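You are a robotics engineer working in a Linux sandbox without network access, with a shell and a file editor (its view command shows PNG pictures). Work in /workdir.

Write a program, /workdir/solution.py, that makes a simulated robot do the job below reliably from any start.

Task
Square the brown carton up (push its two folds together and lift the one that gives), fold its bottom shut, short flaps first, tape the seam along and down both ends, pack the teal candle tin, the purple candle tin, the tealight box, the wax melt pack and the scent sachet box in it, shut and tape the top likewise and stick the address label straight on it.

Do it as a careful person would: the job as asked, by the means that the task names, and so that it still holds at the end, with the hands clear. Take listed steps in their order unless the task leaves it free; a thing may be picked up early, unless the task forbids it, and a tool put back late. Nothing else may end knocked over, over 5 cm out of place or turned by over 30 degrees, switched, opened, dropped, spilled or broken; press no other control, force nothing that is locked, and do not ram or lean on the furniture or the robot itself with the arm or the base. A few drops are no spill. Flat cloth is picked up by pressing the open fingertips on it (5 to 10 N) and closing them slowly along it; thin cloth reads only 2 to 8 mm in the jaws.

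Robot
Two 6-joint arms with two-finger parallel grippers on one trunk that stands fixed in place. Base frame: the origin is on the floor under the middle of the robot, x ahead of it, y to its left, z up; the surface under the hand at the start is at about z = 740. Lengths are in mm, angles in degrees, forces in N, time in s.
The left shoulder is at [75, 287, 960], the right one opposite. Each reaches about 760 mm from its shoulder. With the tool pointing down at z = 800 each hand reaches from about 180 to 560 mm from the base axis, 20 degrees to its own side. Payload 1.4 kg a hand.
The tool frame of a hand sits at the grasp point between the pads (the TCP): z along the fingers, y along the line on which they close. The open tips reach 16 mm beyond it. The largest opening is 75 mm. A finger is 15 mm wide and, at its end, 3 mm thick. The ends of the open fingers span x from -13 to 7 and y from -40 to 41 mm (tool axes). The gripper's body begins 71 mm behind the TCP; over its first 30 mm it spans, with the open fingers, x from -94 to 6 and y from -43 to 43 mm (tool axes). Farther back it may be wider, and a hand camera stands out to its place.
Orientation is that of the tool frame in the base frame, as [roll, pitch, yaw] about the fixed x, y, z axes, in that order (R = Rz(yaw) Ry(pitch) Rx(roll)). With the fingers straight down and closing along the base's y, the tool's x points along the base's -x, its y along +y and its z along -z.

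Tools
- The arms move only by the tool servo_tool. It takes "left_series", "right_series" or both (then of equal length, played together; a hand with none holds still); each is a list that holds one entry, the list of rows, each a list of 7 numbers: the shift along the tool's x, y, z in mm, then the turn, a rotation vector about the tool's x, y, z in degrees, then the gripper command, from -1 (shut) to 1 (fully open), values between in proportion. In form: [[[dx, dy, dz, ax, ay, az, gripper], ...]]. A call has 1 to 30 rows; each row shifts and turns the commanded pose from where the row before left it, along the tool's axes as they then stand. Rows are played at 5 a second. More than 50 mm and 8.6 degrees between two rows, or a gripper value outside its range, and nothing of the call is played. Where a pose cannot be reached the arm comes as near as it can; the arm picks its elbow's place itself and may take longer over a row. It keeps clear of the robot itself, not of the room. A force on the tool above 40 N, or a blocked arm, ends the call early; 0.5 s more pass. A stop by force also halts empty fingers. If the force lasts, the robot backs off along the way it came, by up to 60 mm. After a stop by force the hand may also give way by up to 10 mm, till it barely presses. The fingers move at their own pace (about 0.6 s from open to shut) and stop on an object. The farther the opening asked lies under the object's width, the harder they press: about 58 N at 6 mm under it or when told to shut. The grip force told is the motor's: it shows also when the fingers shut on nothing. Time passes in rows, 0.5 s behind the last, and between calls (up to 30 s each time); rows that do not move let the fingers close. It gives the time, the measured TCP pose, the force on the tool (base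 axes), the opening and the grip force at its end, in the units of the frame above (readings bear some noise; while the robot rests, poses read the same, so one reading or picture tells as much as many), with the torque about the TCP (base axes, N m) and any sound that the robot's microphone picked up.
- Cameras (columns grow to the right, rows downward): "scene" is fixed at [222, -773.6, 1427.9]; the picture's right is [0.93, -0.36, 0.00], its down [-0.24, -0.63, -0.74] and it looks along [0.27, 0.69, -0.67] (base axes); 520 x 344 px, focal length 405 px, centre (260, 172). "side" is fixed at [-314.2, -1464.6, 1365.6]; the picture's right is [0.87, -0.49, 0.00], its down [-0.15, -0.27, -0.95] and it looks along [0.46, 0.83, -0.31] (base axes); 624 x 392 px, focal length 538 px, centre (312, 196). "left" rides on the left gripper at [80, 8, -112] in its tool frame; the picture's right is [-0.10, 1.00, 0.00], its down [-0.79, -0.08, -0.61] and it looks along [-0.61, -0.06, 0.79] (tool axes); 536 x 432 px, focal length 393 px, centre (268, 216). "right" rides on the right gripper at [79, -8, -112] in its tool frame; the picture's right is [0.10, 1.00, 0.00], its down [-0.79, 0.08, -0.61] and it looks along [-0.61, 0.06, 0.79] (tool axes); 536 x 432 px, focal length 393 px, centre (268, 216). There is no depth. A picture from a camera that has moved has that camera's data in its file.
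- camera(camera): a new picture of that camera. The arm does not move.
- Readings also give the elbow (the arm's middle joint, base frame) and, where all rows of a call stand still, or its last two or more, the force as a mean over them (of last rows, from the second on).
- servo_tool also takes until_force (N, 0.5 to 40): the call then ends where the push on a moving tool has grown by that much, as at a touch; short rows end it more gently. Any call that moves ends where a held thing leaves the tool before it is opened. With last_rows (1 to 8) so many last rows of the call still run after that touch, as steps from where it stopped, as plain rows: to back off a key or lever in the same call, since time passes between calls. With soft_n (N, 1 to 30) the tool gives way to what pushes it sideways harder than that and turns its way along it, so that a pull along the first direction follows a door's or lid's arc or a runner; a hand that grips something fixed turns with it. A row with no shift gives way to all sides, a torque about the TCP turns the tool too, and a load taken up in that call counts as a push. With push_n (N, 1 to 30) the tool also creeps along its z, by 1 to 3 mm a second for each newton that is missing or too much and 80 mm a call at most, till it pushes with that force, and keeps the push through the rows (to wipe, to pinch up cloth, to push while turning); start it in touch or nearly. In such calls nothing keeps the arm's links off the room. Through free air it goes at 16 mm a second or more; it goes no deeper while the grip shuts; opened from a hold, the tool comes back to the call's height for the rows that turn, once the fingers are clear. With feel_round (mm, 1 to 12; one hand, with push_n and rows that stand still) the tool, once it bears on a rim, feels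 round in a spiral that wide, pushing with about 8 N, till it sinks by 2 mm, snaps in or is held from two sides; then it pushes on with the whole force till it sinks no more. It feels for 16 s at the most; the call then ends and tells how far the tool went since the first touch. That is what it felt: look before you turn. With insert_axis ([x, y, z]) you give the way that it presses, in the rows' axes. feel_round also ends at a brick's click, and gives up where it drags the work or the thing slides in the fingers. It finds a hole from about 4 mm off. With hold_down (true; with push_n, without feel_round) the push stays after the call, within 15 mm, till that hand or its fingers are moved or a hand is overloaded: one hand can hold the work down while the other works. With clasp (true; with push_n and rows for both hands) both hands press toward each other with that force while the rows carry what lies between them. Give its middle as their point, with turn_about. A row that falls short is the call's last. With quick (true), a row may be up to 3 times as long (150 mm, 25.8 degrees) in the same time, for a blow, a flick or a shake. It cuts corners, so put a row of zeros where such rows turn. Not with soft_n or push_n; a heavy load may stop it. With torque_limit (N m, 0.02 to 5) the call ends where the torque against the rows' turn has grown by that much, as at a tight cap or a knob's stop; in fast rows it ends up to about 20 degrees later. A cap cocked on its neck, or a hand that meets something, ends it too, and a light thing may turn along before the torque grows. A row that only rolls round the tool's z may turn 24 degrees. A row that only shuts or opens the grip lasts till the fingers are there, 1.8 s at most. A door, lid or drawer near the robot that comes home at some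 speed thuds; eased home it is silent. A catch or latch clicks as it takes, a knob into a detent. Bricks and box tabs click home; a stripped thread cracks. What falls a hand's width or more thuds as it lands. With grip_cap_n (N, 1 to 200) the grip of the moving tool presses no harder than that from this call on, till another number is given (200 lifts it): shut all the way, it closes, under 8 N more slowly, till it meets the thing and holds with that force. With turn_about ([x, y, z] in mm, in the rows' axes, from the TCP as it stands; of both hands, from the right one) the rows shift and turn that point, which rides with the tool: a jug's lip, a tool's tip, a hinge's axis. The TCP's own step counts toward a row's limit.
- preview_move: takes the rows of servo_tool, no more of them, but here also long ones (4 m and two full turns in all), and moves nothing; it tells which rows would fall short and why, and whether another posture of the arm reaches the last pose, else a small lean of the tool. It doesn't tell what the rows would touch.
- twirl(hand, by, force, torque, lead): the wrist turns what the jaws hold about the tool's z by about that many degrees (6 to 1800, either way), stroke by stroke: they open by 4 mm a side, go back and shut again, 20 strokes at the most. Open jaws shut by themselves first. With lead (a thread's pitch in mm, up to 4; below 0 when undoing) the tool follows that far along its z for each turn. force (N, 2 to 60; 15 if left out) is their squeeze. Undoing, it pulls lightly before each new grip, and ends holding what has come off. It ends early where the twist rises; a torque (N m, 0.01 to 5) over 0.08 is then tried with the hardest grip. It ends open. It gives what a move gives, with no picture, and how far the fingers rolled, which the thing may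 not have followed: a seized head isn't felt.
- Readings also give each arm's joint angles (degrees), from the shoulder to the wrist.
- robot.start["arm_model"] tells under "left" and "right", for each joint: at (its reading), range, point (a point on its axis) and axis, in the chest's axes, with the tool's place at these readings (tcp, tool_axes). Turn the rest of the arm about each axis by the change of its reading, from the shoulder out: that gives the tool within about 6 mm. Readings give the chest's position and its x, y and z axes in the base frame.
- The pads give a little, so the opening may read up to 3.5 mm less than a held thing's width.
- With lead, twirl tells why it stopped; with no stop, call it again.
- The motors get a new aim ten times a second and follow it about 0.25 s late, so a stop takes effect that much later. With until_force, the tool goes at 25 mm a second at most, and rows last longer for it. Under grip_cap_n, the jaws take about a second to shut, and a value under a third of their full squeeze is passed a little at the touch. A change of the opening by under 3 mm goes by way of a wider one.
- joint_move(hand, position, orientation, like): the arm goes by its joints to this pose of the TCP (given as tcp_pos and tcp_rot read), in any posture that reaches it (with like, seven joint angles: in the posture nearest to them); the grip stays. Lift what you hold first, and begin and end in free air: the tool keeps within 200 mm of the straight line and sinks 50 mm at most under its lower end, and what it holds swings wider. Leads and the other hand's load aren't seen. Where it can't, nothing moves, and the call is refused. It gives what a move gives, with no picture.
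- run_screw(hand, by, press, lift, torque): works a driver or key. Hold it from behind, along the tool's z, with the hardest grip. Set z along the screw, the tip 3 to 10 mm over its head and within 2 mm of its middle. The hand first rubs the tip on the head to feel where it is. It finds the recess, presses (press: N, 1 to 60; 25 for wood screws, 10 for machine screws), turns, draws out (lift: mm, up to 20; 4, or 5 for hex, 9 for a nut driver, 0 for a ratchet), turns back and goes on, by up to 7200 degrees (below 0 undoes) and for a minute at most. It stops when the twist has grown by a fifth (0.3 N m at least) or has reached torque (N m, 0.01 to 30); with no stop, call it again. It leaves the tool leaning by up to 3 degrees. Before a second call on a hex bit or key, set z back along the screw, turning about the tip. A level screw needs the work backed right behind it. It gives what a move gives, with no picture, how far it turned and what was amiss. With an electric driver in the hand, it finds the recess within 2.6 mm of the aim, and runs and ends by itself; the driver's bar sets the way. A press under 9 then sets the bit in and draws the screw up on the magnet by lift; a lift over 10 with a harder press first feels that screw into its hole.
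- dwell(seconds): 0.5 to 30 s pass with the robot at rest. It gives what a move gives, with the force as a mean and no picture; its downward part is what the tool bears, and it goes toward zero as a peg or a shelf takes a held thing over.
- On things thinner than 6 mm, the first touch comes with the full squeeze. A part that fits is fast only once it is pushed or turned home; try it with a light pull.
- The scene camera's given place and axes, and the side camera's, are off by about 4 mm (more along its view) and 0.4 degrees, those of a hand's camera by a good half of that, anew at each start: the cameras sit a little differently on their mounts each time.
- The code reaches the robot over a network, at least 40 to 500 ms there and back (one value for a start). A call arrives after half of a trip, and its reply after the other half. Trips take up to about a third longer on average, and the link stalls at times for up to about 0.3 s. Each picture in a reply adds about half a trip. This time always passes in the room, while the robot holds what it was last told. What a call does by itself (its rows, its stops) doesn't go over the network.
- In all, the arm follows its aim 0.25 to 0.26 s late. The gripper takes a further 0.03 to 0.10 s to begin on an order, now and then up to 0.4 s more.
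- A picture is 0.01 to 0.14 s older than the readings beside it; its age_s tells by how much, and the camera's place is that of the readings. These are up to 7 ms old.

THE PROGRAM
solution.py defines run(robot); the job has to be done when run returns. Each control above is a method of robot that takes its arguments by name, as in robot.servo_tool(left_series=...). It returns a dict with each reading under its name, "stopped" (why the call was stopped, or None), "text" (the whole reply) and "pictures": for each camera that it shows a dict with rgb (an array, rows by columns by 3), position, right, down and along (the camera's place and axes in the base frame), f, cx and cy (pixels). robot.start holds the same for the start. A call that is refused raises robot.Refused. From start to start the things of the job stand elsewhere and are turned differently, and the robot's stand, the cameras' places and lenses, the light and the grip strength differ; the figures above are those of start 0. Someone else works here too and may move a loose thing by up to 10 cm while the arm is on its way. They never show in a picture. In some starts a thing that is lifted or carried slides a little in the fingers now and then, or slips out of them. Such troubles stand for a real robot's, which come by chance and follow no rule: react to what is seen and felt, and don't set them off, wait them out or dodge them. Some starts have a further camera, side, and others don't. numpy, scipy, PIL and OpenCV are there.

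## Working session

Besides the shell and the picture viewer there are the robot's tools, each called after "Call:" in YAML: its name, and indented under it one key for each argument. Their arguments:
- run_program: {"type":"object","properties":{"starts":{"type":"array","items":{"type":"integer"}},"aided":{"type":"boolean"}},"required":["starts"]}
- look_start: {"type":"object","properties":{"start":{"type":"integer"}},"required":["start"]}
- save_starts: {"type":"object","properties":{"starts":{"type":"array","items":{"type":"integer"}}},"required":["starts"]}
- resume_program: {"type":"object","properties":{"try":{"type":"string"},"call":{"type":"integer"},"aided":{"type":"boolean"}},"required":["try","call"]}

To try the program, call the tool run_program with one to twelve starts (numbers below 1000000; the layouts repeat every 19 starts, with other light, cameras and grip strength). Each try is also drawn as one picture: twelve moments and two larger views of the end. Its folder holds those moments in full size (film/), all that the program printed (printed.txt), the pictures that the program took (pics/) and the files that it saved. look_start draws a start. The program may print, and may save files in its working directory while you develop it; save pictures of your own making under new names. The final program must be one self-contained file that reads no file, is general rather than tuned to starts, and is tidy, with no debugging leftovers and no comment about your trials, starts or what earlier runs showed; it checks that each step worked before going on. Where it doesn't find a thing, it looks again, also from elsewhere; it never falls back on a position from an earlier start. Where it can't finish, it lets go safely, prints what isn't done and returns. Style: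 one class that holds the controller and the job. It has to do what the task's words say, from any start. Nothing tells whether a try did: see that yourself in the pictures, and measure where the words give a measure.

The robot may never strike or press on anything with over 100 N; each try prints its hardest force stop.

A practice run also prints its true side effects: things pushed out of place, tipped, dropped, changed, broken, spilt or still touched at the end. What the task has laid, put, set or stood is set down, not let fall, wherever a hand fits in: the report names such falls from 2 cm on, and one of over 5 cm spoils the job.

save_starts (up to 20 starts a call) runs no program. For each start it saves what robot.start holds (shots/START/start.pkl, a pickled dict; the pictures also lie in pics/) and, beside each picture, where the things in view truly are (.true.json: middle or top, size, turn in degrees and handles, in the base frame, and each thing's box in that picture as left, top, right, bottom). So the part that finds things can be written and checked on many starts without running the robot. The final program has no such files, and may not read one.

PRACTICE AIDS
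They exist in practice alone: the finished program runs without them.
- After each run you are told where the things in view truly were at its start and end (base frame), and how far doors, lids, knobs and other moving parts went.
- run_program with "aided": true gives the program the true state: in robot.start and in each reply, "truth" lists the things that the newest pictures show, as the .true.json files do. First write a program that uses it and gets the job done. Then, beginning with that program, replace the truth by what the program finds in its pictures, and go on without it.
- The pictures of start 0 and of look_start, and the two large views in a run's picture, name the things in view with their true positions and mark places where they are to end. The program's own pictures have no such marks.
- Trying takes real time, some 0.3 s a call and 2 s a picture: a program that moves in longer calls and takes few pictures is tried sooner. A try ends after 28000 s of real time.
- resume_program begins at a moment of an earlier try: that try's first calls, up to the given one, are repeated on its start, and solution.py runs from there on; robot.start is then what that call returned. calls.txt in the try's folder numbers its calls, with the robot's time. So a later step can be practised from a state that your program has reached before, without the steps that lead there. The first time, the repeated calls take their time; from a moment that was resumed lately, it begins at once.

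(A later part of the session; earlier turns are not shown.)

```bash
cd /workdir; sed -n 322,330p src/a_head.py; sed -n 1,22p src/b_motion.py; cat src/c_survey.py src/h_job.py
```

```text
                       block(foot + UP * height + flap[..., 2] * FLAP / 2, flap, (2, half, FLAP / 2))]
    return blocks


def gun_rotation(trail, lean):
    """The gun nose down, its nose leaning by this much toward the heading that it leaves the tape at."""
    return rz(trail) @ rx(90) @ rz(np.asarray(lean, float) - 90)


class Packer:
    """The controller and the job."""

    def __init__(self, robot):
        self.robot = robot
        self.state = robot.start
        self.error = {'left': np.zeros(12), 'right': np.zeros(12), 'scene': np.zeros(6)}
        self.command = {hand: self.reading(hand) for hand in HANDS}
        self.aim = dict(self.command)
        self.sag = {hand: np.zeros(3) for hand in HANDS}
        self.weight = dict.fromkeys(HANDS)
        self.grip = {hand: OPEN if self.width(hand) > OPEN - 5 else 0.0 for hand in HANDS}
        self.held = dict.fromkeys(HANDS)
        self.holding = set()
        self.taken = None

    # Sight

    def look(self, camera):
        """A new view of a camera: its picture in hue, saturation and brightness, and what the robot hides in it."""
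        picture = self.robot.camera(camera=camera)['pictures'][camera]
        view = SimpleNamespace(
            name=camera, focus=picture['f'], centre=vec(picture['cx'], picture['cy']) - 0.5, patches={},
            stated=(vec(*picture['position']), np.array([picture[key] for key in ('right', 'down', 'along')]).T),
            tool=self.reading(camera) if camera in HANDS else None)
        view.camera = true_camera(view, self.error[camera])
        rgb = cv2.GaussianBlur(np.float32(picture['rgb']), (0, 0), 0.7)
        height, width = rgb.shape[:2]
        spots = cast(view, np.stack(np.meshgrid(np.arange(0, width, 4), np.arange(0, height, 4)), -1), TABLE)
        coarse = rgb[::4, ::4]
        table = ((np.abs(spots - (480, -130, TABLE)) < (220, 520, 1)).all(-1) & (np.abs(coarse.max(-1) - 160) < 75)
                 & (coarse.min(-1) > 0.75 * coarse.max(-1)))
        greys = self.grey.setdefault(camera, [])
        if table.mean() > 0.1 or not greys:
            greys.append(np.median(coarse[table], 0) if table.any() else vec(150, 150, 150))
        view.hsv = cv2.cvtColor(np.float32(rgb / np.median(greys, 0)), cv2.COLOR_RGB2HSV)
        hidden, near = np.zeros((2, height, width), np.uint8)
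        for hand in HANDS:
            centres, radii = hull(hand, self.joints(hand), self.width(hand))
            depths = ((centres - view.camera[0]) @ view.camera[1])[:, 2]
            for pixel, depth, radius in zip(np.round(project(view, centres)).astype(int), depths, radii):
                if depth > radius + 15:
                    cv2.circle(near, pixel.tolist(), int(view.focus * (radius + 18) / depth), 1, -1)
                    if radius > 25 and hand != camera:
                        cv2.circle(hidden, pixel.tolist(), int(view.focus * (radius + 8) / depth), 1, -1)
        hidden |= cv2.morphologyEx(near & coloured(view, 'black'), cv2.MORPH_OPEN, np.ones((5, 5)))
        view.clear = ndimage.distance_transform_cdt(np.pad(hidden == 0, 1))[1:-1, 1:-1]
        return view

    def calibrate(self, views):
        """Finds the things, and the errors of arms and cameras that make all views agree on their places."""
        sights = []
        for name, (colour, parts) in self.shapes.items():
            found = consensus(views, colour, parts, self.behind)
            if found:
                self.places[name] = found[0][1]
                sights += [(view, name, rim(view, colour, placed(parts, place), 5)) for view, place in found]
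        self.adjust(views, sights)
        sights = []
        for name, place in self.places.items():
            colour, parts = self.shapes[name]
            for view in views:
                agreed, share = match([view], colour, placed(parts, place))
                if agreed > 0.5 and share > 0.2:
                    sights.append((view, name, rim(view, colour, placed(parts, place), 3)))
        self.adjust(views, sights)

    def adjust(self, views, sights):
        """Refines errors and places so that each (view, thing, rim) fits."""
        values = {**self.error, **self.places}
        ends = np.cumsum([len(value) for value in values.values()])
        spans = {name: slice(end - len(values[name]), end) for name, end in zip(values, ends)}
        known = {}

        def residuals(numbers):
            keys = [(k, *numbers[spans[view.name]], *numbers[spans[name]]) for k, (view, name, _) in enumerate(sights)]
            for key, (view, name, pixels) in zip(keys, sights):
                if key not in known:
                    view.camera = true_camera(view, numbers[spans[view.name]])
                    known[key] = misfit(view, pixels[::len(pixels) // 40 + 1],
                                        placed(self.shapes[name][1], numbers[spans[name]]))
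            return np.concatenate([known[key] for key in keys])

        places = np.concatenate(list(self.places.values()))
        spread = np.concatenate([ARM_SPREAD, ARM_SPREAD, SCENE_SPREAD]) / 10
        numbers = refine(residuals, np.concatenate(list(values.values())), np.concatenate([0 * spread, places]),
                         np.concatenate([spread, np.full(len(places), 20)]), 7)
        for name, span in spans.items():
            (self.error if name in self.error else self.places)[name] = numbers[span]
        for view in views:
            view.camera = true_camera(view, self.error[view.name])

    def peek(self, hand, target, distance=380, stance=(0, 15, 0)):
        """Takes a hand to where its camera sees a point, and looks. The stance's yaw counts from the arm's heading."""
        toward = heading(target - vec(60, 300 * SIDE[hand], 0))

        def make(yaw, pitch, roll, away):
            rot = tool(toward + yaw, pitch, roll)
            return {hand: (target - rot @ CAMERA - away[..., None] * (rot @ SIGHT), rot)}

        ranges = [(value - span, value, value + span) for value, span in zip((*stance, distance), (50, 35, 35, 130))]
        numbers, mark = self.plan(make, ranges, self.obstacles())
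        if mark > 0.4:
            self.gather({hand: spelled(make, numbers)[hand][0]}, self.grip[hand])
        return self.look(hand)

    def park(self, hand):
        home = vec(90, 570 * SIDE[hand], 980), tool(80 * SIDE[hand])
        if apart(self.aim[hand], home)[0] > 5:
            self.travel(hand, home)

    def note(self, name, place):
        """Takes note of where a thing lies."""
        self.places[name] = place = np.array(place, float)
        rot = rz(place[2])
        self.blocks[name] = [block(rot @ (part.min(0) + part.max(0)) / 2 + vec(*place[:2], TABLE), rot,
                                   np.ptp(part, axis=0) / 2) for part in BULK.get(name, self.shapes[name][1])]

    def find_poster(self, views):
        """Finds the poster by the bright edge of its foot."""
        x, y, yaw = np.meshgrid(np.arange(540, 880, 7), np.arange(-450, -60, 20), np.arange(-15, 16, 3))
        rots = rz(yaw.reshape(-1, 1))
        feet = np.stack([x.ravel(), y.ravel(), np.full(x.size, TABLE)], -1)
        lines = feet[:, None] + np.linspace(-210, 210, 22)[:, None] * rots[..., 1]
        best = brightening(views, lines, 9 * rots[..., 0]).argmax()
        foot, board = feet[best], rots[best, 0] @ ry(18)
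        self.behind = foot[0] + 50
        self.blocks['poster'] = [block(foot + board @ vec(75, 0, 130), board, (80, 230, 190))]
        self.blocks['decor'] = [block(foot + vec(200, 0, 0), np.eye(3), (80, 1200, 130)),
                                block(foot + vec(260, 0, 0), np.eye(3), (50, 1200, 600))]

    def find_edges(self, views):
        """Finds the table's front and left edges."""
        spots = np.array([self.places[name][:2] for name in GOODS])
        xs, ys = np.arange(120, spots[:, 0].min() - 20, 4), np.arange(spots[:, 1].max() + 60, 700, 4)
        lines = np.stack(np.meshgrid(xs, np.linspace(-650, 300, 60), TABLE, indexing='ij'), -1)[:, :, 0]
        steps = brightening(views, lines, vec(5, 0, 0))
        self.front = xs[steps > 0.6 * steps.max()].max() if steps.max() > 0 else xs[-1]
        view = self.peek('left', vec(self.front + 170, ys[0] + 110, TABLE), 450)
        self.park('left')
        lines = np.stack(np.meshgrid(self.front + np.linspace(20, 350, 60), ys, TABLE), -1)[:, :, 0]
        steps = np.abs(brightening([view], lines, vec(0, -5, 0)))
        self.left_edge = ys[steps >= 0.6 * steps.max()].min()
        self.log('edge', self.left_edge, steps.max().round(3), np.median(steps).round(3))

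    def survey(self):
        """Finds all things and calibrates arms and cameras on them."""
        self.blocks['unknown'] = [block((500, 0, TABLE), np.eye(3), (400, 900, 85)),
                                  block((800, -200, TABLE), np.eye(3), (220, 600, 340))]
        for hand in HANDS:
            self.park(hand)
        views = [self.look('scene')]
        self.find_poster(views)
        seen = {name: consensus(views, *shape, self.behind) for name, shape in self.shapes.items()}
        seen = {name: vec(*found[0][1][:2], TABLE) for name, found in seen.items() if found}
        goods = np.median([seen[name] for name in GOODS if name in seen] + [vec(self.behind - 300, 120, TABLE)], 0)
        middle = seen.get(CARTON, vec(self.behind - 320, -260, TABLE))
        right = seen.get(GUN, vec(self.behind - 250, -570, TABLE))
        between = (goods + middle) / 2
        for hand, looks in (('left', ((goods, (0, 10, 0)), (goods, (75, 0, 0)), (goods, (-70, 5, 0)),
                                      (goods, (20, 20, 35)), (between, (-10, 15, -30)), (between, (30, 30, 0)))),
                            ('right', ((right, (0, 15, 0)), (middle, (-70, 0, 0)), (middle, (10, 10, 30)),
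                                       (between, (70, 5, 0)), (goods, (0, 35, 0)), (between, (-20, 15, -30))))):
            views += [self.peek(hand, target, stance=stance) for target, stance in looks]
            self.park(hand)
        self.calibrate(views)
        self.find_poster(views)
        for name in self.shapes:
            if name not in self.places:
                self.seek(name)
        self.find_edges(views)
        del self.blocks['unknown']
        self.places[CARTON][2] = wrap(self.places[CARTON][2] + 90, 180) - 90
        self.places[LABEL][2] = wrap(self.places[LABEL][2], 180)
        for name, place in self.places.items():
            self.note(name, place)

    def spot(self, name, views, needed=0.62):
        """Takes note of a thing if the views show it, be it near its last place or elsewhere."""
        colour, parts = self.shapes[name]
        last = self.places.get(name)
        for guess in ([] if last is None else [last]) + [None]:
            if guess is None:
                found = consensus(views, colour, parts, self.behind)
                if not found:
                    return False
                guess = found[0][1]
            place = fit(views, colour, lambda place: placed(parts, place), guess, (18, 8, 4))
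            marks = [match([view], colour, placed(parts, place)) for view in views]
            if any(agreed > needed and share > 0.25 for agreed, share in marks):
                if name != GUN and last is not None:
                    place[2] = last[2] + wrap(place[2] - last[2], 180) * (len(parts[0]) < 24)
                self.note(name, place)
                return True
        return False

    def approach(self, name, make, ranges, solid, touched, width, cameras=('scene',)):
        """Plans paths at a thing, takes the hands to their beginnings and looks whether it is still there.

        solid and touched are functions that give the blocks. Returns the numbers for make.
        """
        sure = name == CARTON and self.holding
        for _ in range(5):
            before = self.places[name]
            numbers, mark = self.plan(make, ranges, solid(), touched(), width)
            if mark < -0.6:
                raise Failed(f'there is no room for the hands at the {name}')
            self.gather({hand: path[0] for hand, path in spelled(make, numbers).items()}, width)
            if sure:
                return numbers
            if not self.spot(name, [self.look(camera) for camera in cameras]):
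                self.seek(name)
                sure = np.abs(self.places[name] - before).max() < 15
            elif np.abs(self.places[name] - before).max() < 15:
                return numbers
        raise Failed(f'the {name} does not stay in its place')

    def seek(self, name):
        """Looks for a thing from one lookout after the other, the nearest to its last place first."""
        last = self.places.get(name, vec(450, -570 if name == GUN else 100))[:2]
        for hand, target in sorted(LOOKOUTS, key=lambda lookout: np.linalg.norm(lookout[1] - last)):
            if self.held[hand] is None:
                view = self.peek(hand, vec(*target, TABLE), 450)
                for free in HANDS:
                    if self.held[free] is None:
                        self.park(free)
                if self.spot(name, [view, self.look('scene')]):
                    return
        raise Failed(f'the {name} is not to be found')

    # The job

    def locate(self):
        """Takes the hands out of the way and finds the carton."""
        for hand in HANDS:
            self.park(hand)
        if not self.spot(CARTON, [self.look('scene')]):
            self.seek(CARTON)

    def bring(self, goal, height=0):
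        """Takes the carton to a place, unless it is there. A squared one is clasped at this height."""
        for tries in range(5):
            self.locate()
            if (np.abs(self.places[CARTON] - goal) < vec(12, 15, 3) * (1 + tries / 2)).all():
                return
            if height:
                self.shove(goal, (0, height))
            else:
                self.drag(goal)
        raise Failed('the carton could not be brought to its place')

    def prepare(self):
        self.survey()
        self.lay_out()
        self.log('layout', self.front, self.flat, self.work, self.final, self.places[CARTON], self.places[LABEL], self.places[GUN])

    def square_up(self):
        self.clear_zone()
        for _ in range(5):
            self.bring(self.flat)
            if self.square():
                if self.spot(CARTON, [self.look('scene')]):
                    return
                self.shapes[CARTON] = SHAPES[CARTON]
        raise Failed('the carton does not open')

    def upend(self):
        """Stands the carton on its top flaps and sees to it that its walls are square."""
        if self.form == TUBE and cramped(self.places[CARTON]) and cramped(self.flat):
            self.bring(self.work, 15)
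        for _ in range(7):
            if self.form == TUBE:
                self.stand_up(TUBE, UPENDED)
            elif abs(self.skew) > 8:
                self.true_up(self.skew)
            else:
                return
            self.inspect(UPENDED, TUBE)
        raise Failed('the carton could not be stood up square')

    def seal(self, place):
        for _ in range(5):
            self.bring_gun(self.ready)
            self.bring(place, 0.55 * self.top)
            try:
                self.tape()
            except (Slipped, Failed):
                self.log('trouble', __import__('traceback').format_exc(limit=-2))
                self.regain_gun()
                continue
            if self.taped():
                return
        raise Failed('the tape does not cover the seam')

    def right_way_up(self):
        """Tips the carton on its side and stands it on its taped bottom. It may swing on to that by itself."""
        for _ in range(6):
            if self.form == LYING:
                self.stand_up(LYING, UPRIGHT)
            else:
                self.bring(self.work, 0.55 * self.top)
                self.shove(self.work, (-55, 90), (SEALED[0], LYING[0]))
            if self.inspect(LYING, SEALED) == SEALED and self.contrasts()[0].mean() < 0.12:
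                self.reshape(UPRIGHT)
                return
        raise Failed('the carton could not be stood on its bottom')

    def tidy_up(self):
        if self.gun_home is not None:
            self.bring_gun(self.gun_home)
        for hand in HANDS:
            self.park(hand)

    def back_off(self):
        """Puts what the hands hold back where it lay, and takes them out of the way."""
        if self.weight['right'] is not None:
            self.regain_gun()
        self.holding.clear()
        for hand in HANDS:
            if self.held[hand] is not None:
                name, pose = self.taken
                if self.width(hand) > 5:
                    self.settle_over(hand, pose, 50)
                    self.put(hand, name, pose)
                    self.note(name, self.places[name])
                self.lose(hand, name)
            self.free(hand)
        for hand in HANDS:
            self.park(hand)

    def attempt(self, step, *arguments):
        """Does a step. Returns what went wrong, or None."""
        try:
            step(*arguments)
        except Exception as trouble:
            self.log('trouble', __import__('traceback').format_exc(limit=-4))
            return str(trouble) or type(trouble).__name__
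        return None

    def work_through(self, first=0):
        """Does the steps in their order, each with up to three attempts."""
        steps = [('find the things', self.prepare),
                 ('square the carton', self.square_up),
                 ('upend it', self.upend),
                 ("fold the bottom's short flaps", self.fold_short),
                 ("fold the bottom's far flap", self.fold_long, (90, 0), (55, 18), (50, 0)),
                 ("fold the bottom's near flap", self.fold_long, (0, 90), (-6, 55), 50),
                 ('tape the bottom', lambda: self.seal(self.work)),
                 ('stand the carton upright', self.right_way_up),
                 *((f'pack the {name}', self.pack, name) for name in GOODS),
                 ("fold the top's short flaps and near flap", self.shut_top),
                 ("fold the top's far flap", self.fold_long, (90, 0), (55, -6), 50),
                 ('tape the top', lambda: self.seal(self.final)),
                 ('stick the label on', self.stick_label),
                 ('put the tape gun back', self.tidy_up)]
        for k, (_, *step) in enumerate(steps):
            if k < first: continue
            for _ in range(3):
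                trouble = self.attempt(*step)
                if not trouble:
                    break
                self.attempt(self.back_off)
            else:
                self.attempt(self.tidy_up)
                print(f'Gave up: {trouble}. Not done:', '; '.join(what for what, *_ in steps[k:]))
                return
            self.save(__import__('aid').STEPS[k])
        print('The job is done.')
```

```bash
cd /workdir; cat src/d_goods.py src/g_label.py
```

```text
    # The goods

    def free_spot(self, hand, name, near):
        """The point nearest to another at which a hand can put a thing down outside the carton's zone, or None."""
        radius = self.radius(name)
        spots = points(*np.meshgrid(np.arange(self.front + radius + 5, self.behind, 10),
                                    np.arange(-600, self.left_edge - radius - 5, 10)), TABLE + 15).reshape(-1, 3)
        reach = np.linalg.norm(spots[:, :2] - (60, 300 * SIDE[hand]), axis=1)
        room = clearance(spots[:, None], radius, self.obstacles(name, 'table'))
        able = (reach > 230) & (reach < 570) & (room > 8) & (self.zone.query(spots[:, :2])[0] > radius + 10)
        cost = np.linalg.norm(spots[:, :2] - near, axis=1) + 6 * np.maximum(30 - room, 0) + 3 * np.maximum(reach - 480, 0)
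        return spots[able][cost[able].argmin(), :2] if able.any() else None

    def radius(self, name):
        return np.linalg.norm(self.shapes[name][1][0][:, :2], axis=1).max()

    def nearer(self, name):
        return 'left' if self.places[name][1] > 0 else 'right'

    def reach(self, name):
        """How far a thing lies from the nearer shoulder."""
        return np.hypot(self.places[name][0] - 60, abs(self.places[name][1]) - 300)

    def size(self, name):
        return np.ptp(self.shapes[name][1][0], axis=0)

    def gripping(self, name, base, rot, pitch, offset):
        """The pose of a hand that holds one of the goods, which stands on this point and is turned like this."""
        tips = base + np.asarray(offset)[..., None] * rot[..., 0] + max(self.size(name)[2] - 24, 8) * rot[..., 2]
        return at_tip(tips, rot @ tool(0, pitch))

    def outline(self, name, *grip):
        """Balls at the corners of a held thing, in tool axes."""
        pos, rot = self.gripping(name, 0, np.eye(3), *grip)
        corners = self.shapes[name][1][0]
        corners = corners[::1 if len(corners) == 8 else 3]
        return np.column_stack([(corners - pos) @ rot, np.full(len(corners), 3)])

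    def carrying(self, hand, name, goal=(), grip=None):
        """The maker of the paths, and its ranges, for taking one of the goods and putting it down at a goal.

        The goal has x, y and, if that matters, a yaw. The grip, if given, is a pitch and an offset.
        """
        length, width, _ = self.size(name)

        def make(pitch, offset, *yaws):
            poses = []
            for place, yaw in zip((self.places[name], goal), yaws):
                if length > width + 1 and len(place) > 2:
                    yaw = yaw - wrap(yaw - place[2], 180)
                pos, rot = self.gripping(name, points(*place[:2], TABLE + vec(70, 0)), rz(yaw), pitch, offset)
                back = 55 * np.tan(np.radians(pitch)) * vec(not poses, 0)
                poses.append((pos - back[..., None] * rz(yaw)[..., 0], np.broadcast_to(rot, pos.shape + (3,))))
            return {hand: tuple(np.concatenate(parts, 1) for parts in zip(*poses))}

        play = max((length - width) / 2, 0.1)
        ranges = [(value - 0.1, value, value + 0.1) for value in grip] if grip else [(-45, 5, 52), (-play, 0, play)]
        towards = [heading(vec(*place[:2]) - (60, 300 * SIDE[hand])) for place in (self.places[name], goal) if len(place)]
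        return make, ranges + [(toward - 150, toward, toward + 150) for toward in towards]

    def ease(self, hand, name, *purpose):
        """The mark for carrying one of the goods."""
        return self.plan(*self.carrying(hand, name, *purpose), self.obstacles('table', name),
                         self.blocks['table'], min(self.size(name)[1] + 24, OPEN))[1]

    def take(self, hand, name, *purpose):
        """Takes one of the goods and lifts it. Returns the path that was planned for carrying it."""
        width = self.size(name)[1]
        make, ranges = self.carrying(hand, name, *purpose)
        numbers = self.approach(name, make, ranges, lambda: self.obstacles('table', name),
                                lambda: self.blocks['table'], min(width + 24, OPEN), [hand])
        path = spelled(make, numbers)[hand]
        self.settle(hand, shifted(path[1], 50 * UP))
        if self.move(hand, path[1], step=20, until_force=15):
            raise Slipped
        self.set_grip(hand, 0, rest=4, grip_cap_n=30)
        self.log('took', name, self.width(hand))
        if abs(self.width(hand) - width) > 7:
            raise Slipped
        self.held[hand] = self.outline(name, *numbers[:2])
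        del self.blocks[name]
        self.taken = name, path[1]
        self.move(hand, shifted(path[1], 70 * UP), step=25)
        return path

    def put(self, hand, name, pose):
        """Lowers one of the goods till it stands, and opens the fingers a little."""
        if not self.move(hand, shifted(pose, 3 * UP), step=20, until_force=10):
            self.feel({hand: -3 * UP}, 6, 1.5)
        self.log('put', name, self.lag(hand))
        self.held[hand] = None
        self.set_grip(hand, self.size(name)[1] + 9)

    def lose(self, hand, name):
        """Takes note that one of the goods is not, or no longer, in a hand, and lifts the hand off it."""
        if self.held[hand] is not None:
            self.note(name, vec(*self.tip(hand)[:2], self.places[name][2]))
        self.held[hand] = None
        self.set_grip(hand, min(max(self.size(name)[1], self.width(hand)) + 14, OPEN))
        if self.tip(hand)[2] < TABLE + 60:
            self.shift(hand, 70 * UP, step=25)

    def retrace(self, hand, name):
        """Finds one of the goods again. One that has fallen may lie on another of its sides."""
        if not self.spot(name, [self.look(hand)], 0.8):
            target = vec(*self.places[name][:2], TABLE)
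            views = [self.peek(hand, target, 350, stance) for stance in ((0, 35, 0), (50, 10, 20))]
            self.park(hand)
            self.settle_shape(name, views + [self.look('scene')])
            if not self.spot(name, views):
                self.seek(name)

    def settle_shape(self, name, views):
        """Takes note of the side on which views show one of the goods to lie."""
        colour, parts = SHAPES[name]
        finds = []
        for bias, parts in zip((0.12, 0, 0), [parts] + TIPPED[name]):
            for _, place in consensus(views, colour, parts, self.behind)[:1]:
                place = fit(views, colour, lambda place: placed(parts, place), place, (18, 8, 4))
                finds.append((match(views, colour, placed(parts, place))[0] + bias, parts, place))
        self.log('sides', [(round(find[0], 2), np.ptp(find[1][0], axis=0).round()) for find in finds])
        if finds:
            _, parts, place = max(finds, key=lambda find: find[0])
            self.shapes[name] = colour, parts
            self.note(name, place)

    def carry(self, hand, name, goal):
        """Takes one of the goods to a goal on the table."""
        try:
            _, grasp, _, down = self.take(hand, name, goal)
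            self.settle_over(hand, down, 50)
            self.put(hand, name, down)
            self.note(name, vec(*goal[:2], self.places[name][2] + heading(down[1][:, 1]) - heading(grasp[1][:, 1])))
        except Slipped:
            pass
        self.lose(hand, name)
        self.retrace(hand, name)

    def settle_over(self, hand, pose, height):
        """Takes a hand through free air to exactly this high over a pose."""
        self.travel(hand, (pose[0] + height * UP, pose[1]), step=30)
        self.settle(hand, (pose[0] + height * UP, pose[1]))

    def set_aside(self, name, near):
        """Takes one of the goods to a free spot near a point, with the hand that has more room for it."""
        choices = []
        for hand in HANDS:
            goal = self.free_spot(hand, name, near)
            if goal is not None:
                choices.append((min(self.ease(hand, name, goal), 0.5) - np.linalg.norm(goal - near) / 1000, hand, goal))
        if not choices:
            raise Failed(f'there is no free spot for the {name}')
        _, hand, goal = max(choices, key=lambda choice: choice[0])
        self.carry(hand, name, goal)
        self.park(hand)

    def clear_zone(self):
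        """Takes the goods out of the zone in which the carton is made up."""
        for _ in range(10):
            gaps = {name: self.zone.query(self.places[name][:2])[0] - self.radius(name) for name in GOODS}
            name = min(gaps, key=gaps.get)
            if gaps[name] > 2:
                return
            self.set_aside(name, self.places[name][:2])
        raise Failed('the table could not be cleared for the carton')

    def stage(self, name, grip):
        """Puts one of the goods where the right hand can take it in the grip that packs."""
        def make(x, y, yaw):
            return {'right': self.gripping(name, points(x, y, TABLE + vec(70, 0)), rz(yaw), *grip)}

        nearest = max(self.front + 45, 250)
        self.held['right'] = self.outline(name, *grip)
        goal, _ = self.plan(make, [(nearest, nearest + 10, 470), (-40, 50, 170), (-70, 140, 175)],
                            self.obstacles('table', name), self.blocks['table'], OPEN)
        self.held['right'] = None
        mark, _, hand = max((min(self.ease(hand, name, goal), 0.5), hand == self.nearer(name), hand) for hand in HANDS)
        if mark < 0 and self.reach(name) > 500:
            hand = self.nearer(name)
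            self.draw_in(hand, name)
        else:
            self.carry(hand, name, goal)
        if hand == 'left':
            self.park(hand)

    def stowing(self, name):
        """The right hand's way down into the carton with one of the goods.

        The hand fits in only near the middle of the carton's length. It leans so that the fingers keep off the wall.
        """
        along, across, height, roll, slide = SLOTS[name]
        lifts = vec(200 - height, 150 - height, 95, 50, 20, 0)
        shares = np.interp(lifts, (50, lifts[0]), (0, 1))
        rots = rz(self.places[CARTON][2]) @ rx(roll + shares * (12 - roll)) @ rz(180 * (along > 0))
        bases = within(self.places[CARTON], along + slide * (lifts == 0), across + shares * (18 - across),
                       height + lifts + self.size(name)[1] / 2 * sin(abs(roll)))
        return list(zip(*self.gripping(name, bases, rots, *packing_grip(name))))

    def stow(self, name):
        """Takes one of the goods and sets it down in its slot in the carton."""
        self.take('right', name, (), packing_grip(name))
        self.spot(CARTON, [self.look('scene')])
        self.settle_over('right', self.stowing(name)[0], 10)
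        before = self.places[CARTON]
        self.spot(CARTON, [self.look('scene'), self.look('right')])
        if np.abs(self.places[CARTON] - before).max() < 20:
            self.note(CARTON, before)
        path = self.stowing(name)
        self.settle('right', path[0])
        try:
            self.move('right', *path[1:5], step=20)
            self.log('low', self.lag('right'))
            self.put('right', name, path[-1])
        except Slipped:
            self.held['right'] = None
        self.move('right', *[pose for pose in path[::-1] if pose[0][2] > self.pose('right')[0][2] - 15], step=20)

    def packed(self, name):
        """Tells whether one of the goods shows in the carton, from where the right hand is or from above."""
        spots = self.on_carton(*np.meshgrid(np.arange(-100, 101, 4), np.arange(-72, 73, 4)), 30 - self.top)
        for look in (lambda: self.look('right'), lambda: self.peek('right', self.on_carton(0, 0, -70), 380, (30, -20, 0))):
            view = look()
            shown = 16 * np.nansum(sample(view, coloured(view, self.shapes[name][0]), spots))
            self.log('shown', name, shown)
            if shown > 500:
                return True
        return False

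    def pack(self, name):
        """Gets one of the goods into the carton, by way of a better spot if the hand cannot take it where it is."""
        for _ in range(8):
            if self.ease('right', name, (), packing_grip(name)) < 0.5:
                self.stage(name, packing_grip(name))
                continue
            try:
                self.stow(name)
            except Slipped:
                self.lose('right', name)
            if self.packed(name):
                self.blocks.pop(name, None)
                return
            self.retrace('right', name)
        raise Failed(f'the {name} could not be packed')

    # The label

    def pinching(self, place, height, turned, tilt, spin):
        """The pose of a hand that has the near end of the label between a finger above and one below."""
        rot = tool(place[2] + turned, 90 - tilt) @ rz(np.where(spin > 0, 90, -90))
        return at_tip(within(place, -33, 0, height), rot)

    def label_place(self, along, side):
        """A place for the label on the carton, beside the seam."""
        return *np.moveaxis(self.on_carton(along, np.where(side > 0, 35, -35), 0), -1, 0)[:2], self.places[CARTON][2]

    def take_label(self):
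        """Pinches the label's free end and peels it off. Returns the place that it is meant for, and the grip."""
        def make(along, side, *grip):
            pos, rot = self.pinching(self.places[LABEL], LABEL_HEIGHT + vec(12, 0, 70), *grip)
            pos = pos - np.outer((50, 0, 45), rz(self.places[LABEL][2])[:, 0])
            end = self.pinching(self.label_place(along, side), self.top + vec(70, 9), *grip)
            return {'left': (np.concatenate([pos, end[0]], 1),
                             np.concatenate([np.repeat(rot, 3, 1), np.repeat(end[1], 2, 1)], 1))}

        if not self.spot(LABEL, [self.peek('left', within(self.places[LABEL], 0, 0, LABEL_HEIGHT), 300)]):
            self.seek(LABEL)
        numbers = self.approach(LABEL, make, [(-42, -30, 0), (-1, 0, 1), (-45, 0, 45), (10, 20, 35), (-1, 0, 1)],
                                lambda: self.obstacles(LABEL, CARTON),
                                lambda: self.blocks[LABEL] + self.blocks[CARTON], 30)
        before, grasp, lifted, *_ = spelled(make, numbers)['left']
        self.settle('left', before)
        self.move('left', grasp, step=15)
        self.set_grip('left', 0, rest=2, grip_cap_n=200)
        self.move('left', lifted, step=8)
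        return self.label_place(*numbers[:2]), numbers[2:]

    def aim_label(self, place, grip):
        """Holds the label over its place and looks how it hangs. Returns the pose that lays it straight.

        Returns None if the label has stayed on its feeder.
        """
        down = self.pinching(place, self.top + 9, *grip)
        self.settle_over('left', down, 65)
        self.holding.add('left')
        pinch = self.tip('left')

        def shape(numbers):
            x, y, yaw, droop = numbers
            return [prism(102, 62, 0, 1, (33, 0)) @ (rz(place[2] + yaw) @ ry(droop)).T + pinch + (x, y, 0)]

        views = [self.look('scene'), self.peek('right', within(place, 0, 0, self.top + 50), 300, (10, 20, 0))]
        numbers = fit(views, 'white', shape, vec(0, 0, 0, grip[1] + 10), (30, 12, 5))
        self.log('hangs', numbers.round(1), np.round(match(views, 'white', shape(numbers)), 2))
        for view in views: cv2.imwrite(f's{view.call:03d}_{view.name}.jpg', __import__('aid').draw(view, [shape(numbers)]))
        if match(views, 'white', shape(numbers))[0] < 0.5:
            view = self.peek('right', within(self.places[LABEL], 0, 0, LABEL_HEIGHT), 450)
            return None if self.spot(LABEL, [view, self.look('scene')]) else down
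        x, y, yaw = numbers[:3] * (np.abs(numbers[:3]) > (8, 8, 6))
        return at_tip(tip_of(down) - (x, y, 0), rz(-yaw) @ down[1])

    def lay_label(self, place, down):
        """Lays the label down. The right hand presses on its far end while the left one lets go."""
        def make(*stance):
            return {'right': at_tip(within(place, 28, 0, self.top + vec(60, 3)), tool(*stance))}

        self.settle('left', shifted(down, 60 * UP))
        self.move('left', down, step=8)
        numbers = self.approach(CARTON, make, [(-30, 30, 110), (-10, 15, 45), (-20, 0, 50)],
                                lambda: self.obstacles(CARTON), lambda: self.blocks[CARTON], 0)
        above, press = spelled(make, numbers)['right']
        self.move('right', press, pushing('right', press, -12 * UP), step=10)
        self.grip['left'] = 14
        self.shift('left', 7 * UP, rest=3)
        self.shift('left', -60 * rz(place[2])[:, 0], step=6)
        self.holding.clear()
        self.move('right', press, above, step=15)
        self.park('left')

    def find_label(self, place):
        """Finds the label on the carton, near a place."""
        parts = [prism(102, 62, self.top + CARD, self.top + CARD + 1)]
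        for stance in ((0, 15, 0), (50, 25, 0)):
            views = [self.peek('right', within(place, 0, 0, self.top), 330, stance)]
            found = fit(views, 'white', lambda place: placed(parts, place), vec(*place), (30, 12, 5))
            self.log('label', (found - place).round(1), np.round(match(views, 'white', placed(parts, found)), 2))
            if match(views, 'white', placed(parts, found))[0] > 0.6:
                return found
        raise Failed('the label is not on the carton')

    def smooth_label(self, place):
        """Dabs the whole label down with the right hand's open fingertips."""
        for width in (24, 70):
            self.grip['right'] = width
            for across in (-19, 0, 19):
                pose = at_tip(within(place, 0, across, self.top + 3), tool(place[2] + 90, 10))
                self.travel('right', shifted(pose, 20 * UP))
                self.move('right', pose, pushing('right', pose, -14 * UP), pose, shifted(pose, 20 * UP), step=10)
        self.log('smoothed')
        self.shift('right', 60 * UP)

    def stick_label(self):
        for _ in range(3):
            self.locate()
            place, grip = self.take_label()
            down = self.aim_label(place, grip)
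            if down:
                self.lay_label(place, down)
                self.smooth_label(self.find_label(place))
                if abs(self.find_label(place)[2] - place[2]) > 8:
                    raise Failed('the label is askew')
                return
            self.holding.clear()
        raise Failed('the label could not be taken')
```

```bash
cd /workdir; cat src/e_square.py
```

```text
    # Making the carton up

    def free_places(self, name, needs, places, dislike=0):
        """These places, those in front that are near the first and keep some points on the table and clear of things."""
        spots = within(places.T[..., None], *needs)
        room = clearance(spots, 0, self.obstacles('table', name, *GOODS))
        overhang = self.front - np.where(needs[2] < 20, spots[..., 0], 999).min(1)
        cost = np.linalg.norm((places - places[0]) * (1, 1, 3), axis=1) + dislike
        return places[(cost + 12 * np.maximum(25 - room, 0) + 4 * np.maximum(overhang, 0)).argsort()]

    def lay_out(self):
        """Chooses the places for the work, for its end and for squaring the carton, and the zone that they take up."""
        turning = np.hstack([area((-80, 80), (-50, 50), 10), area((-100, 100), (-75, 140), 25),
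                             area((-150, 150), (-100, 60), 40)])
        taping = np.hstack([turning, area((-220, -110), (-32, 32), 50), area((110, 200), (-32, 32), 40)])
        out = np.clip(self.front - 310, 0, 50)
        places = grid((400 + out, -160 + out, 0), [(390, 450), (-230, -110), (-1, 1)])
        places[:, 2] += -56 + 0.06 * (places[:, 0] - 400) + 0.1 * np.minimum(places[:, 1] + 170, 0)
        self.work = self.free_places(CARTON, taping, places)[0]
        self.final = self.free_places(CARTON, taping, grid((435, -200, -64), [(425, 450), (-235, -175), (-67, -62)]))[0]
        gun = area((-170, 165), (-70, 65), 25)
        self.ready = self.free_places(GUN, gun, grid((max(400, self.front + 70), -600, 34),
                                                     [(350, 430), (-640, -570), (28, 40)]))[0]
        hands = area((-325, 280), (-40, 95), 20)
        self.flat = self.flat_place(hands)
        swept = [within(self.work, *turning), within(self.flat, *hands), within(self.places[GUN], *gun),
                 within(self.ready, *gun), within(self.work, *area((-30, 150), (140, 260), 0))]
        swept += [within(place, *area((-181, 181), (-125, 125), 0)) for place in self.between(self.flat, (0, 0.5, 1)).T]
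        self.zone = cKDTree(np.vstack(swept)[:, :2])

    def flat_place(self, hands):
        """A place at which the hands have room to square the carton, with few of the goods at the points they pass."""
        places = grid((max(self.front + 100, 375), -215, -88), [(285, 435), (-320, -200), (-98, -78)], 6)
        spots = within(places.T[..., None], *hands)
        dislike = 70 * cramped(places.T) + 70 * sum(clearance(spots, 0, self.blocks[name]) < 15 for name in GOODS)
        places = self.free_places(CARTON, area((-181, 181), (-60, 125), 10), places, dislike)
        stances = np.array([(yaw, pitch) * 2 for yaw in (-8, 0, 8) for pitch in (0, 12, 25)]).T[..., None]
        marks = [self.rate(self.opening(place)[0](*stances), self.obstacles('table', CARTON, *GOODS),
                           self.blocks['table'], 0).min(0).max() for place in places]
        return places[np.minimum(marks, 0.7).argmax()]

    def reshape(self, form, skew=0):
        """Takes note of the carton's form."""
        self.form, self.top, self.skew = form, form[1], skew
        self.shapes[CARTON] = 'brown', [carton(*form, skew)]
        self.note(CARTON, self.places[CARTON])

    def on_carton(self, along, across, height):
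        """A point given along the seam, across it and above the carton's upper creases."""
        return within(self.places[CARTON], along, across, self.top + height)

    def inspect(self, *forms):
        """Finds the squared carton and by how much it is off square. Tells which of these forms it has."""
        last = self.places[CARTON]
        self.blocks[CARTON] = [block(within(last, 0, 0, 0), rz(last[2]), (130, 130, 255))]
        for hand in HANDS:
            self.park(hand)
        scene = self.look('scene')
        for hand, stance in (('left', (-20, 35, 0)), ('right', (0, 30, 0)), ('left', (20, 20, 0))):
            views = [scene, self.peek(hand, within(last, 0, 0, 110), 500, stance)]
            self.park(hand)
            finds = []
            for form in forms:
                def shape(numbers):
                    return placed([carton(*form, numbers[3])], numbers)

                found = consensus([scene], 'brown', [carton(*form, 0)], self.behind)
                for guess in [last] + [place for _, place in found[:1]]:
                    guess = vec(*guess, 0)
                    for numbers in (fit(views, 'brown', shape, guess, (50, 30, 10, 4)),
                                    fit(views, 'brown', shape, fit([scene], 'brown', shape, guess), (15, 8, 4))):
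                        finds.append((match(views, 'brown', shape(numbers))[0], form, numbers))
            agreed, form, (x, y, yaw, skew) = max(finds, key=lambda find: find[0])
            self.log('inspect', form, vec(x, y, yaw, skew).round(1), np.round([find[0] for find in finds], 2))
            for view in views: cv2.imwrite(f's{view.call:03d}_{view.name}.jpg', __import__('aid').draw(view, [shape((x, y, yaw, skew))]))
            if agreed > 0.55:
                self.places[CARTON] = vec(x, y, last[2] + wrap(yaw - last[2], 180))
                self.reshape(form, skew)
                return form
        raise Failed('the carton does not have the form that it should have')

    def stand_up(self, before, after):
        """Takes the lying carton by its upper near flap and stands it at the place of work, that end up."""
        tilts = vec(0, 0, 0, 10, 20, 32, 44, 56, 68, 80, 90, 90, 90)
        turns = tilts + vec(18, 18, 18, 8, 0, 0, 1, 2, 3, 3, 3, 3, 3)
        lifts = vec(-15, -15, 0, 0, 6, *[14] * 6, 3, 3)
        backs = vec(70, *[0] * 11, 75)
        shares = np.clip((tilts - 20) / 60, 0, 1)

        def frames():
            first, last = (vec(*within(place, 0, across, 0)[:2], place[2])
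                           for place, across in ((self.places[CARTON], before[0] / 2), (self.work, -HALF_WIDE)))
            edges = first[:, None] + np.outer(last - first, shares)
            return within(edges, 0, 0, lifts), rz(edges[2]), rz(edges[2]) @ rx(-tilts)

        def make(along, pitch):
            edge, level, tilted = frames()
            flap = level @ rx(90 - turns)
            rot = flap @ tool(0, pitch)
            pinch = edge + tilted @ vec(151 * sin(self.skew), -after[1], 151 * cos(self.skew)) + 52 * flap[..., 2]
            pinch = pinch + along[..., None] * level[..., 0]
            return {'left': (pinch - backs[:, None] * rot[..., 2], rot)}

        def touched():
            edge, _, tilted = frames()
            return [block(edge + tilted @ vec(0, 15 - before[0] / 2, 76), tilted, (107, before[0] / 2 - 15, 76))]

        path = spelled(make, self.approach(CARTON, make, [(-55, -10, 30), (10, 35, 55)],
                                           lambda: self.obstacles(CARTON), touched, OPEN))['left']
        self.settle('left', path[0])
        self.move('left', *path[1:3], step=15)
        self.set_grip('left', 0, rest=2, grip_cap_n=200)
        self.log('pinched', self.width('left'))
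        if self.width('left') > 1:
            self.move('left', *path[3:11], step=20)
            self.settle('left', path[10])
            self.log('up')
            self.move('left', path[11], step=5)
            self.log('down')
            self.note(CARTON, self.work)
        self.set_grip('left', 50)
        self.shift('left', -75 * self.aim['left'][1][:, 2], step=20)

    def true_up(self, skew):
        """Turns the standing carton's right end by its flap till the walls stay square. The left hand backs it."""
        farthest = -64 if skew > 0 else 2
        skews = np.concatenate([[skew], np.linspace(skew, farthest, 7), [farthest / 2, 0, 0]])
        heights, gaps = vec(102, 42, *[44] * 7, 42, 102), vec(35, 10, 6, 4, 2, 0, -2, -2, 2, 6, 35)
        front = -HALF_WIDE * cos(skews)

        def places():
            yaws = self.places[CARTON][2] + 0.5 * np.minimum(skews, 0) * (skew > 0)
            return *within((*self.on_carton(-30, front[0], 0)[:2], yaws), 30, -front, 0).T[:2], yaws

        def make(aside, pitch, *stance):
            ends = places()[2] + 90 - skews
            pinch = within(places(), HALF_LONG, 0, self.top + heights) + aside[..., None] * rz(ends)[..., 0]
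            return {'left': at_tip(within(places(), -30, front - gaps, self.top - 10), tool(*stance)),
                    'right': (pinch, tool(ends, pitch))}

        def touched():
            return [block(within(places(), 0, front, 126), rz(places()[2]), (170, 2, 126))]

        ranges = [(-30, 0, 10), (-10, 35, 50), (-100, -45, 40), (5, 30, 65), (-10, 35, 70)]
        paths = spelled(make, self.approach(CARTON, make, ranges, lambda: self.obstacles(CARTON), touched, 0))
        self.set_grip('right', 56)
        self.play({hand: path[1:2] for hand, path in paths.items()}, step=15)
        self.set_grip('right', 0, rest=2, grip_cap_n=200)
        self.log('pinched', self.width('right'))
        self.play({hand: path[2:8] for hand, path in paths.items()}, step=15)
        self.log('bent')
        self.wait(2)
        self.play({hand: path[8:10] for hand, path in paths.items()}, step=15)
        self.log('back')
        self.set_grip('right', 56)
        self.play({hand: path[10:] for hand, path in paths.items()}, step=20)

    def feel_level(self, poses):
        """Lowers hands to these poses and on till they touch. Returns how much higher that is."""
        self.play({hand: [shifted(pose, 9 * UP)] for hand, pose in poses.items()}, step=15)
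        met = self.feel(dict.fromkeys(poses, -3 * UP), 9, 2)
        return {hand: (met[hand] - tip_of(pose))[2] if met else 0.0 for hand, pose in poses.items()}

    def slide(self, name, make, ranges, width, press):
        """Presses fingertips on a thing and draws it along. The paths begin and end over it."""
        paths = spelled(make, self.approach(name, make, ranges, lambda: self.obstacles('table', name), lambda: [], width))
        levels = self.feel_level({hand: path[1] for hand, path in paths.items()})
        self.follow({hand: [shifted(pose, levels[hand] * UP) for pose in path[2:-1]] for hand, path in paths.items()},
                    8, press)
        self.log('dragged', len(paths))
        self.play({hand: [shifted(self.pose(hand), 3 * UP), shifted(self.pose(hand), 15 * UP), path[-1]]
                   for hand, path in paths.items()}, step=15)

    def draw_in(self, hand, name):
        """Draws a thing that lies too far out to be taken toward a hand's shoulder, as far as there is room."""
        def top():
            part = placed(self.shapes[name][1], self.places[name])[0]
            return vec(*part.mean(0)[:2], part[:, 2].max())

        toward = heading(top() - vec(60, 300 * SIDE[hand], 0))
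        ways = -80 * rz(toward + vec(0, 15, -15, 30, -30, 45, -45, 60, -60))[..., 0]
        passed = (top() * (1, 1, 0) + (TABLE + 15) * UP) + ways[:, None] * vec(0.4, 0.7, 1)[:, None]
        room = clearance(passed, self.radius(name), self.obstacles('table', name))
        way = ways[np.minimum(room, 10).argmax()]

        def make(yaw, pitch):
            tips = top() + np.outer(vec(0, 0, 0, 0.3, 0.65, 1, 1), way) + np.outer(vec(60, 0, 0, 0, 0, 0, 60), UP)
            return {hand: at_tip(tips, tool(yaw + np.zeros(7), pitch))}

        self.slide(name, make, [(toward - 30, toward, toward + 30), (10, 35, 80)], 16, 8)
        self.note(name, self.places[name] + vec(*way[:2], 0))
        if not self.spot(name, [self.look(hand)]):
            self.seek(name)

    def between(self, goal, shares):
        """The x, y and yaw of places on the carton's way to a goal."""
        return self.places[CARTON][:, None] + np.outer(goal - self.places[CARTON], shares)

    def drag(self, goal):
        """Presses fingertips on the flat carton and draws it to a place. Near there, both hands turn it."""
        way = goal - self.places[CARTON]
        shares, heights = vec(0, 0, 0, 0.15, 0.4, 0.7, 1, 1, 1), vec(70, *[9] * 7, 70)
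        if abs(way[2]) > 3 and np.linalg.norm(way[:2]) < 70:
            ranges = {'left': [(-160, -120, -90), (-45, 0, 45), (-110, -55, -20), (5, 30, 60)],
                      'right': [(60, 110, 160), (-45, 0, 45), (-50, 0, 90), (-10, 10, 50)]}
        else:
            ranges = {'right': [(-110, 0, 110), (-70, 0, 70), (-90, 0, 90), (-10, 10, 40)]}

        def make(*numbers):
            places = self.between(goal, shares)
            return {hand: at_tip(within(places, *numbers[4 * k:4 * k + 2], heights),
                                 tool(places[2] - goal[2] + numbers[4 * k + 2], numbers[4 * k + 3]))
                    for k, hand in enumerate(ranges)}

        self.slide(CARTON, make, sum(ranges.values(), []), OPEN if len(ranges) == 1 else 0, 12 / len(ranges))
        self.note(CARTON, goal)

    def shove(self, goal, clasp, spans=(0, 0)):
        """Clasps the squared carton at its ends and takes it to a place.

        clasp is a point on the ends: across the carton and over the table. With spans, which tell how far it
        spans across before and after, it is tipped over its far edge on the way.
        """
        angles = vec(0, 0, 0, 15, 30, 45, 57, 68, 79, 90, 90, 90)
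        shares = np.minimum(angles / (0.7 * heading(vec(clasp[1], spans[0] / 2 - clasp[0])) if spans[0] else 79), 1)
        out = HALF_LONG + vec(40, 20, *[3] * 8, 30, 45)
        rise = vec(70, 0, 0, 0, 0, 0, -1, -2, -3, -3, 0, 60) if spans[0] else vec(70, 0, 0, *[4] * 6, 1, 1, 60)
        angles *= spans[0] > 0

        def make(*stances):
            places = self.between(goal, shares)
            near = clasp[0] - spans[0] / 2
            across = near * cos(angles) + clasp[1] * sin(angles) + spans[0] / 2 - shares * sum(spans) / 2
            height = clasp[1] * cos(angles) - near * sin(angles) + rise + 1.5
            return {hand: at_tip(within(places, -SIDE[hand] * out, across + 5 * (angles == 90), height),
                                 rz(places[2] + 90) @ rx(-SIDE[hand] * stances[3 * k])
                                 @ tool(*stances[3 * k + 1:3 * k + 3])) for k, hand in enumerate(HANDS)}

        def touched():
            places, height = self.between(goal, shares), self.shapes[CARTON][1][0][:, 2].max() + spans[0] / 2
            return [block(within(places, 0, 0, 0), rz(places[2]), (HALF_LONG, 150, height)), *self.blocks['table']]

        paths = spelled(make, self.approach(CARTON, make, [(30, 38, 65), (-30, 0, 30), (-20, 0, 35)] * 2,
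                                            lambda: self.obstacles('table', CARTON), touched, 0))
        along = rz(self.between(goal, shares)[2])[..., 0]
        self.play({hand: paths[hand][1:2] for hand in HANDS}, step=15)
        met = self.feel({hand: 5 * SIDE[hand] * along[0] for hand in HANDS}, 8, 3.5)
        if not met:
            self.play({hand: paths[hand][1::-1] for hand in HANDS}, step=15)
            return
        offsets = {hand: (met[hand] - tip_of(paths[hand][2])) @ along[0] for hand in HANDS}
        self.log('met', __import__('dev').f1(offsets.values()))
        spare = (offsets['right'] - offsets['left']) / 2
        aims = {}
        for hand in HANDS:
            shifts = offsets[hand] * (1 - shares) - SIDE[hand] * spare * shares
            paths[hand] = [shifted(pose, shift * way) for pose, shift, way in zip(paths[hand], shifts, along)]
            aims[hand] = [pushing(hand, pose, SIDE[hand] * 5.0 * way + 0.4 * UP)
                          for pose, way in zip(paths[hand], along)]
        if self.play({hand: aims[hand][2:10] for hand in HANDS}, step=12):
            self.play({hand: [shifted(self.pose(hand), -SIDE[hand] * 35 * along[0] + height * UP) for height in (0, 60)]
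                       for hand in HANDS}, step=15)
            return
        self.log('shoved', round(self.span() - 2 * HALF_LONG, 1))
        self.play({hand: paths[hand][9:] for hand in HANDS}, step=15)
        self.log('released')
        self.note(CARTON, goal)

    def span(self):
        return np.linalg.norm(self.tip('left') - self.tip('right'))

    def squeeze(self, left, right, force, down=6.0):
        """Pushes the fingertips toward each other from these poses, the left ones also down on the table."""
        line = tip_of(right) - tip_of(left)
        line *= force / np.linalg.norm(line)
        return self.play({'left': [pushing('left', left, line - down * UP)],
                          'right': [pushing('right', right, -line)]}, step=12)

    def opening(self, place=None, ends=(0, 0)):
        """The maker of the paths that square the carton, and its ranges. ends tells how far its folds are off."""
        rolls = {'left': np.interp(OPENING, (45, 100, 112), (-38, -45, -58)),
                 'right': np.interp(OPENING, (15, 50, 80, 100, 112), (33, 5, 0, -15, -35))}
        rolls['left'][12:] = -30
        rolls['right'][12:] = -35
        beyond = np.interp(OPENING, (15, 50, 80, 100, 105), (0, 7, 7, 14, 20))
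        beyond[12:] = 15
        left = np.array([[-196, 70], [-196, 2]] + [[-186, 3]] * 10 + [[-300, 90]] * 7)
        right = np.stack([29 + 150 * cos(OPENING), 7 + 150 * sin(OPENING)], -1)
        right[:2] = (198, 70), (198, 2)

        def make(*stances):
            flat = self.places[CARTON] if place is None else place
            paths = {}
            for k, (hand, tips) in enumerate((('left', left), ('right', right))):
                rot = rz(flat[2] + 90) @ rx(rolls[hand]) @ tool(*stances[2 * k:2 * k + 2])
                tips = within(flat, tips[:, 0] + ends[k], 0, tips[:, 1])
                paths[hand] = at_tip(tips + (hand == 'right') * beyond[:, None] * rot[..., 2], rot)
            return paths

        return make, [(-12, 0, 12), (-5, 0, 30)] * 2

    def prise(self, stop, fold, hardest, paths):
        """Squeezes the flat carton between these poses, lifts its right fold and leads that up along the paths.

        Tells whether the carton opened, or None if a fingertip slid off its fold.
        """
        along = rz(self.places[CARTON][2])[:, 0]

        def radius():
            return np.linalg.norm(self.tip('right') - self.tip('left') - 2 * HALF_LONG * along)

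        self.move('left', pushing('left', stop, -3 * UP))
        self.settle('right', shifted(fold, 7 * along))
        self.move('right', shifted(fold, -2 * along))
        self.squeeze(stop, fold, 4)
        seated = radius()
        lifted = shifted(fold, 25 * UP)
        rows = [(stop, fold, 7), *((stop, lifted, force) for force in (*range(7, hardest + 1, 3), 12)),
                *zip(paths['left'][2:5], paths['right'][2:5], (13, 11.5, 9))]
        for row in rows:
            self.squeeze(*row)
            if radius() < seated - 24:
                return None
        self.log('prised', round(radius() - seated), round(self.span() - seated - 2 * HALF_LONG))
        if self.span() < seated + 2 * HALF_LONG - 17:
            return True
        self.squeeze(stop, lifted, 6)
        self.squeeze(stop, fold, 3)
        self.play({'left': [shifted(stop, -3 * along)], 'right': [shifted(fold, 7 * along)]}, step=12)
        return False

    def square(self):
        """Pushes the flat carton's folds together, lifts the right one and leads it over till the walls stay square.

        The fingertips meet the folds with their edges, which lets the folds turn. The right fold gives most easily
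        when it is met just under its top. Returns whether the carton opened.
        """
        make, ranges = self.opening()
        numbers = self.approach(CARTON, make, ranges, lambda: self.obstacles('table', CARTON),
                                lambda: self.blocks['table'], 0)
        paths = spelled(make, numbers)
        place = self.places[CARTON]
        along = rz(place[2])[:, 0]
        levels = self.feel_level({hand: paths[hand][1] for hand in HANDS})
        self.log('levels', __import__('dev').f1(levels.values()))
        stop, fold = (shifted(paths[hand][1], levels[hand] * UP) for hand in HANDS)
        self.move('left', pushing('left', stop, -3 * UP))
        self.move('right', shifted(fold, 9 * UP), shifted(fold, 3.5 * UP))
        met = self.feel({'right': -5 * along}, 12, 5)
        opened = None
        if met:
            ends = (self.tip('left') - within(place, -184, 0, 0)) @ along, (met['right'] - within(place, 184, 0, 0)) @ along
            fold = shifted(fold, (met['right'] - tip_of(fold)) @ along * along)
            paths = spelled(self.opening(place, ends)[0], numbers)
            for height, hardest in ((self.seat, 22), (self.seat + 1.3, 25), (self.seat - 1.3, 31)):
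                opened = self.prise(stop, shifted(fold, height * UP), hardest, paths)
                self.log('opened', opened, height)
                if opened is not False:
                    break
        if not opened:
            self.seat += -1 if opened is None else 0.7
            self.play({hand: [shifted(self.pose(hand), (10 * -SIDE[hand]) * along + height * UP) for height in (5, 70)]
                       for hand in HANDS}, step=15)
            return False
        for k in range(5, 10):
            self.squeeze(paths['left'][k], paths['right'][k], np.interp(OPENING[k], (45, 70), (9, 5)), 3)
        for k in (10, 11):
            self.play({'left': [paths['left'][k]], 'right': [pushing('right', paths['right'][k], -2 * along - 2.5 * UP)]},
                      step=12)
        pos, rot = paths['left'][11]
        self.play({'left': [(pos - 52 * along + 15 * UP, rot), paths['left'][12]],
                   'right': [pushing('right', paths['right'][k], -along - 4 * UP) for k in (11, 12)]}, step=20)
        self.move('right', *[pushing('right', pose, -3 * UP) for pose in paths['right'][13:16]], step=10)
        self.log('over')
        self.wait(2)
        self.move('right', *paths['right'][16:], step=12)
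        self.shift('right', 40 * UP + 30 * along)
        self.log('squared')
        self.places[CARTON] = vec(*within(place, ends[0] - 60, 0, 0)[:2], place[2])
        self.reshape(TUBE)
        return True
```

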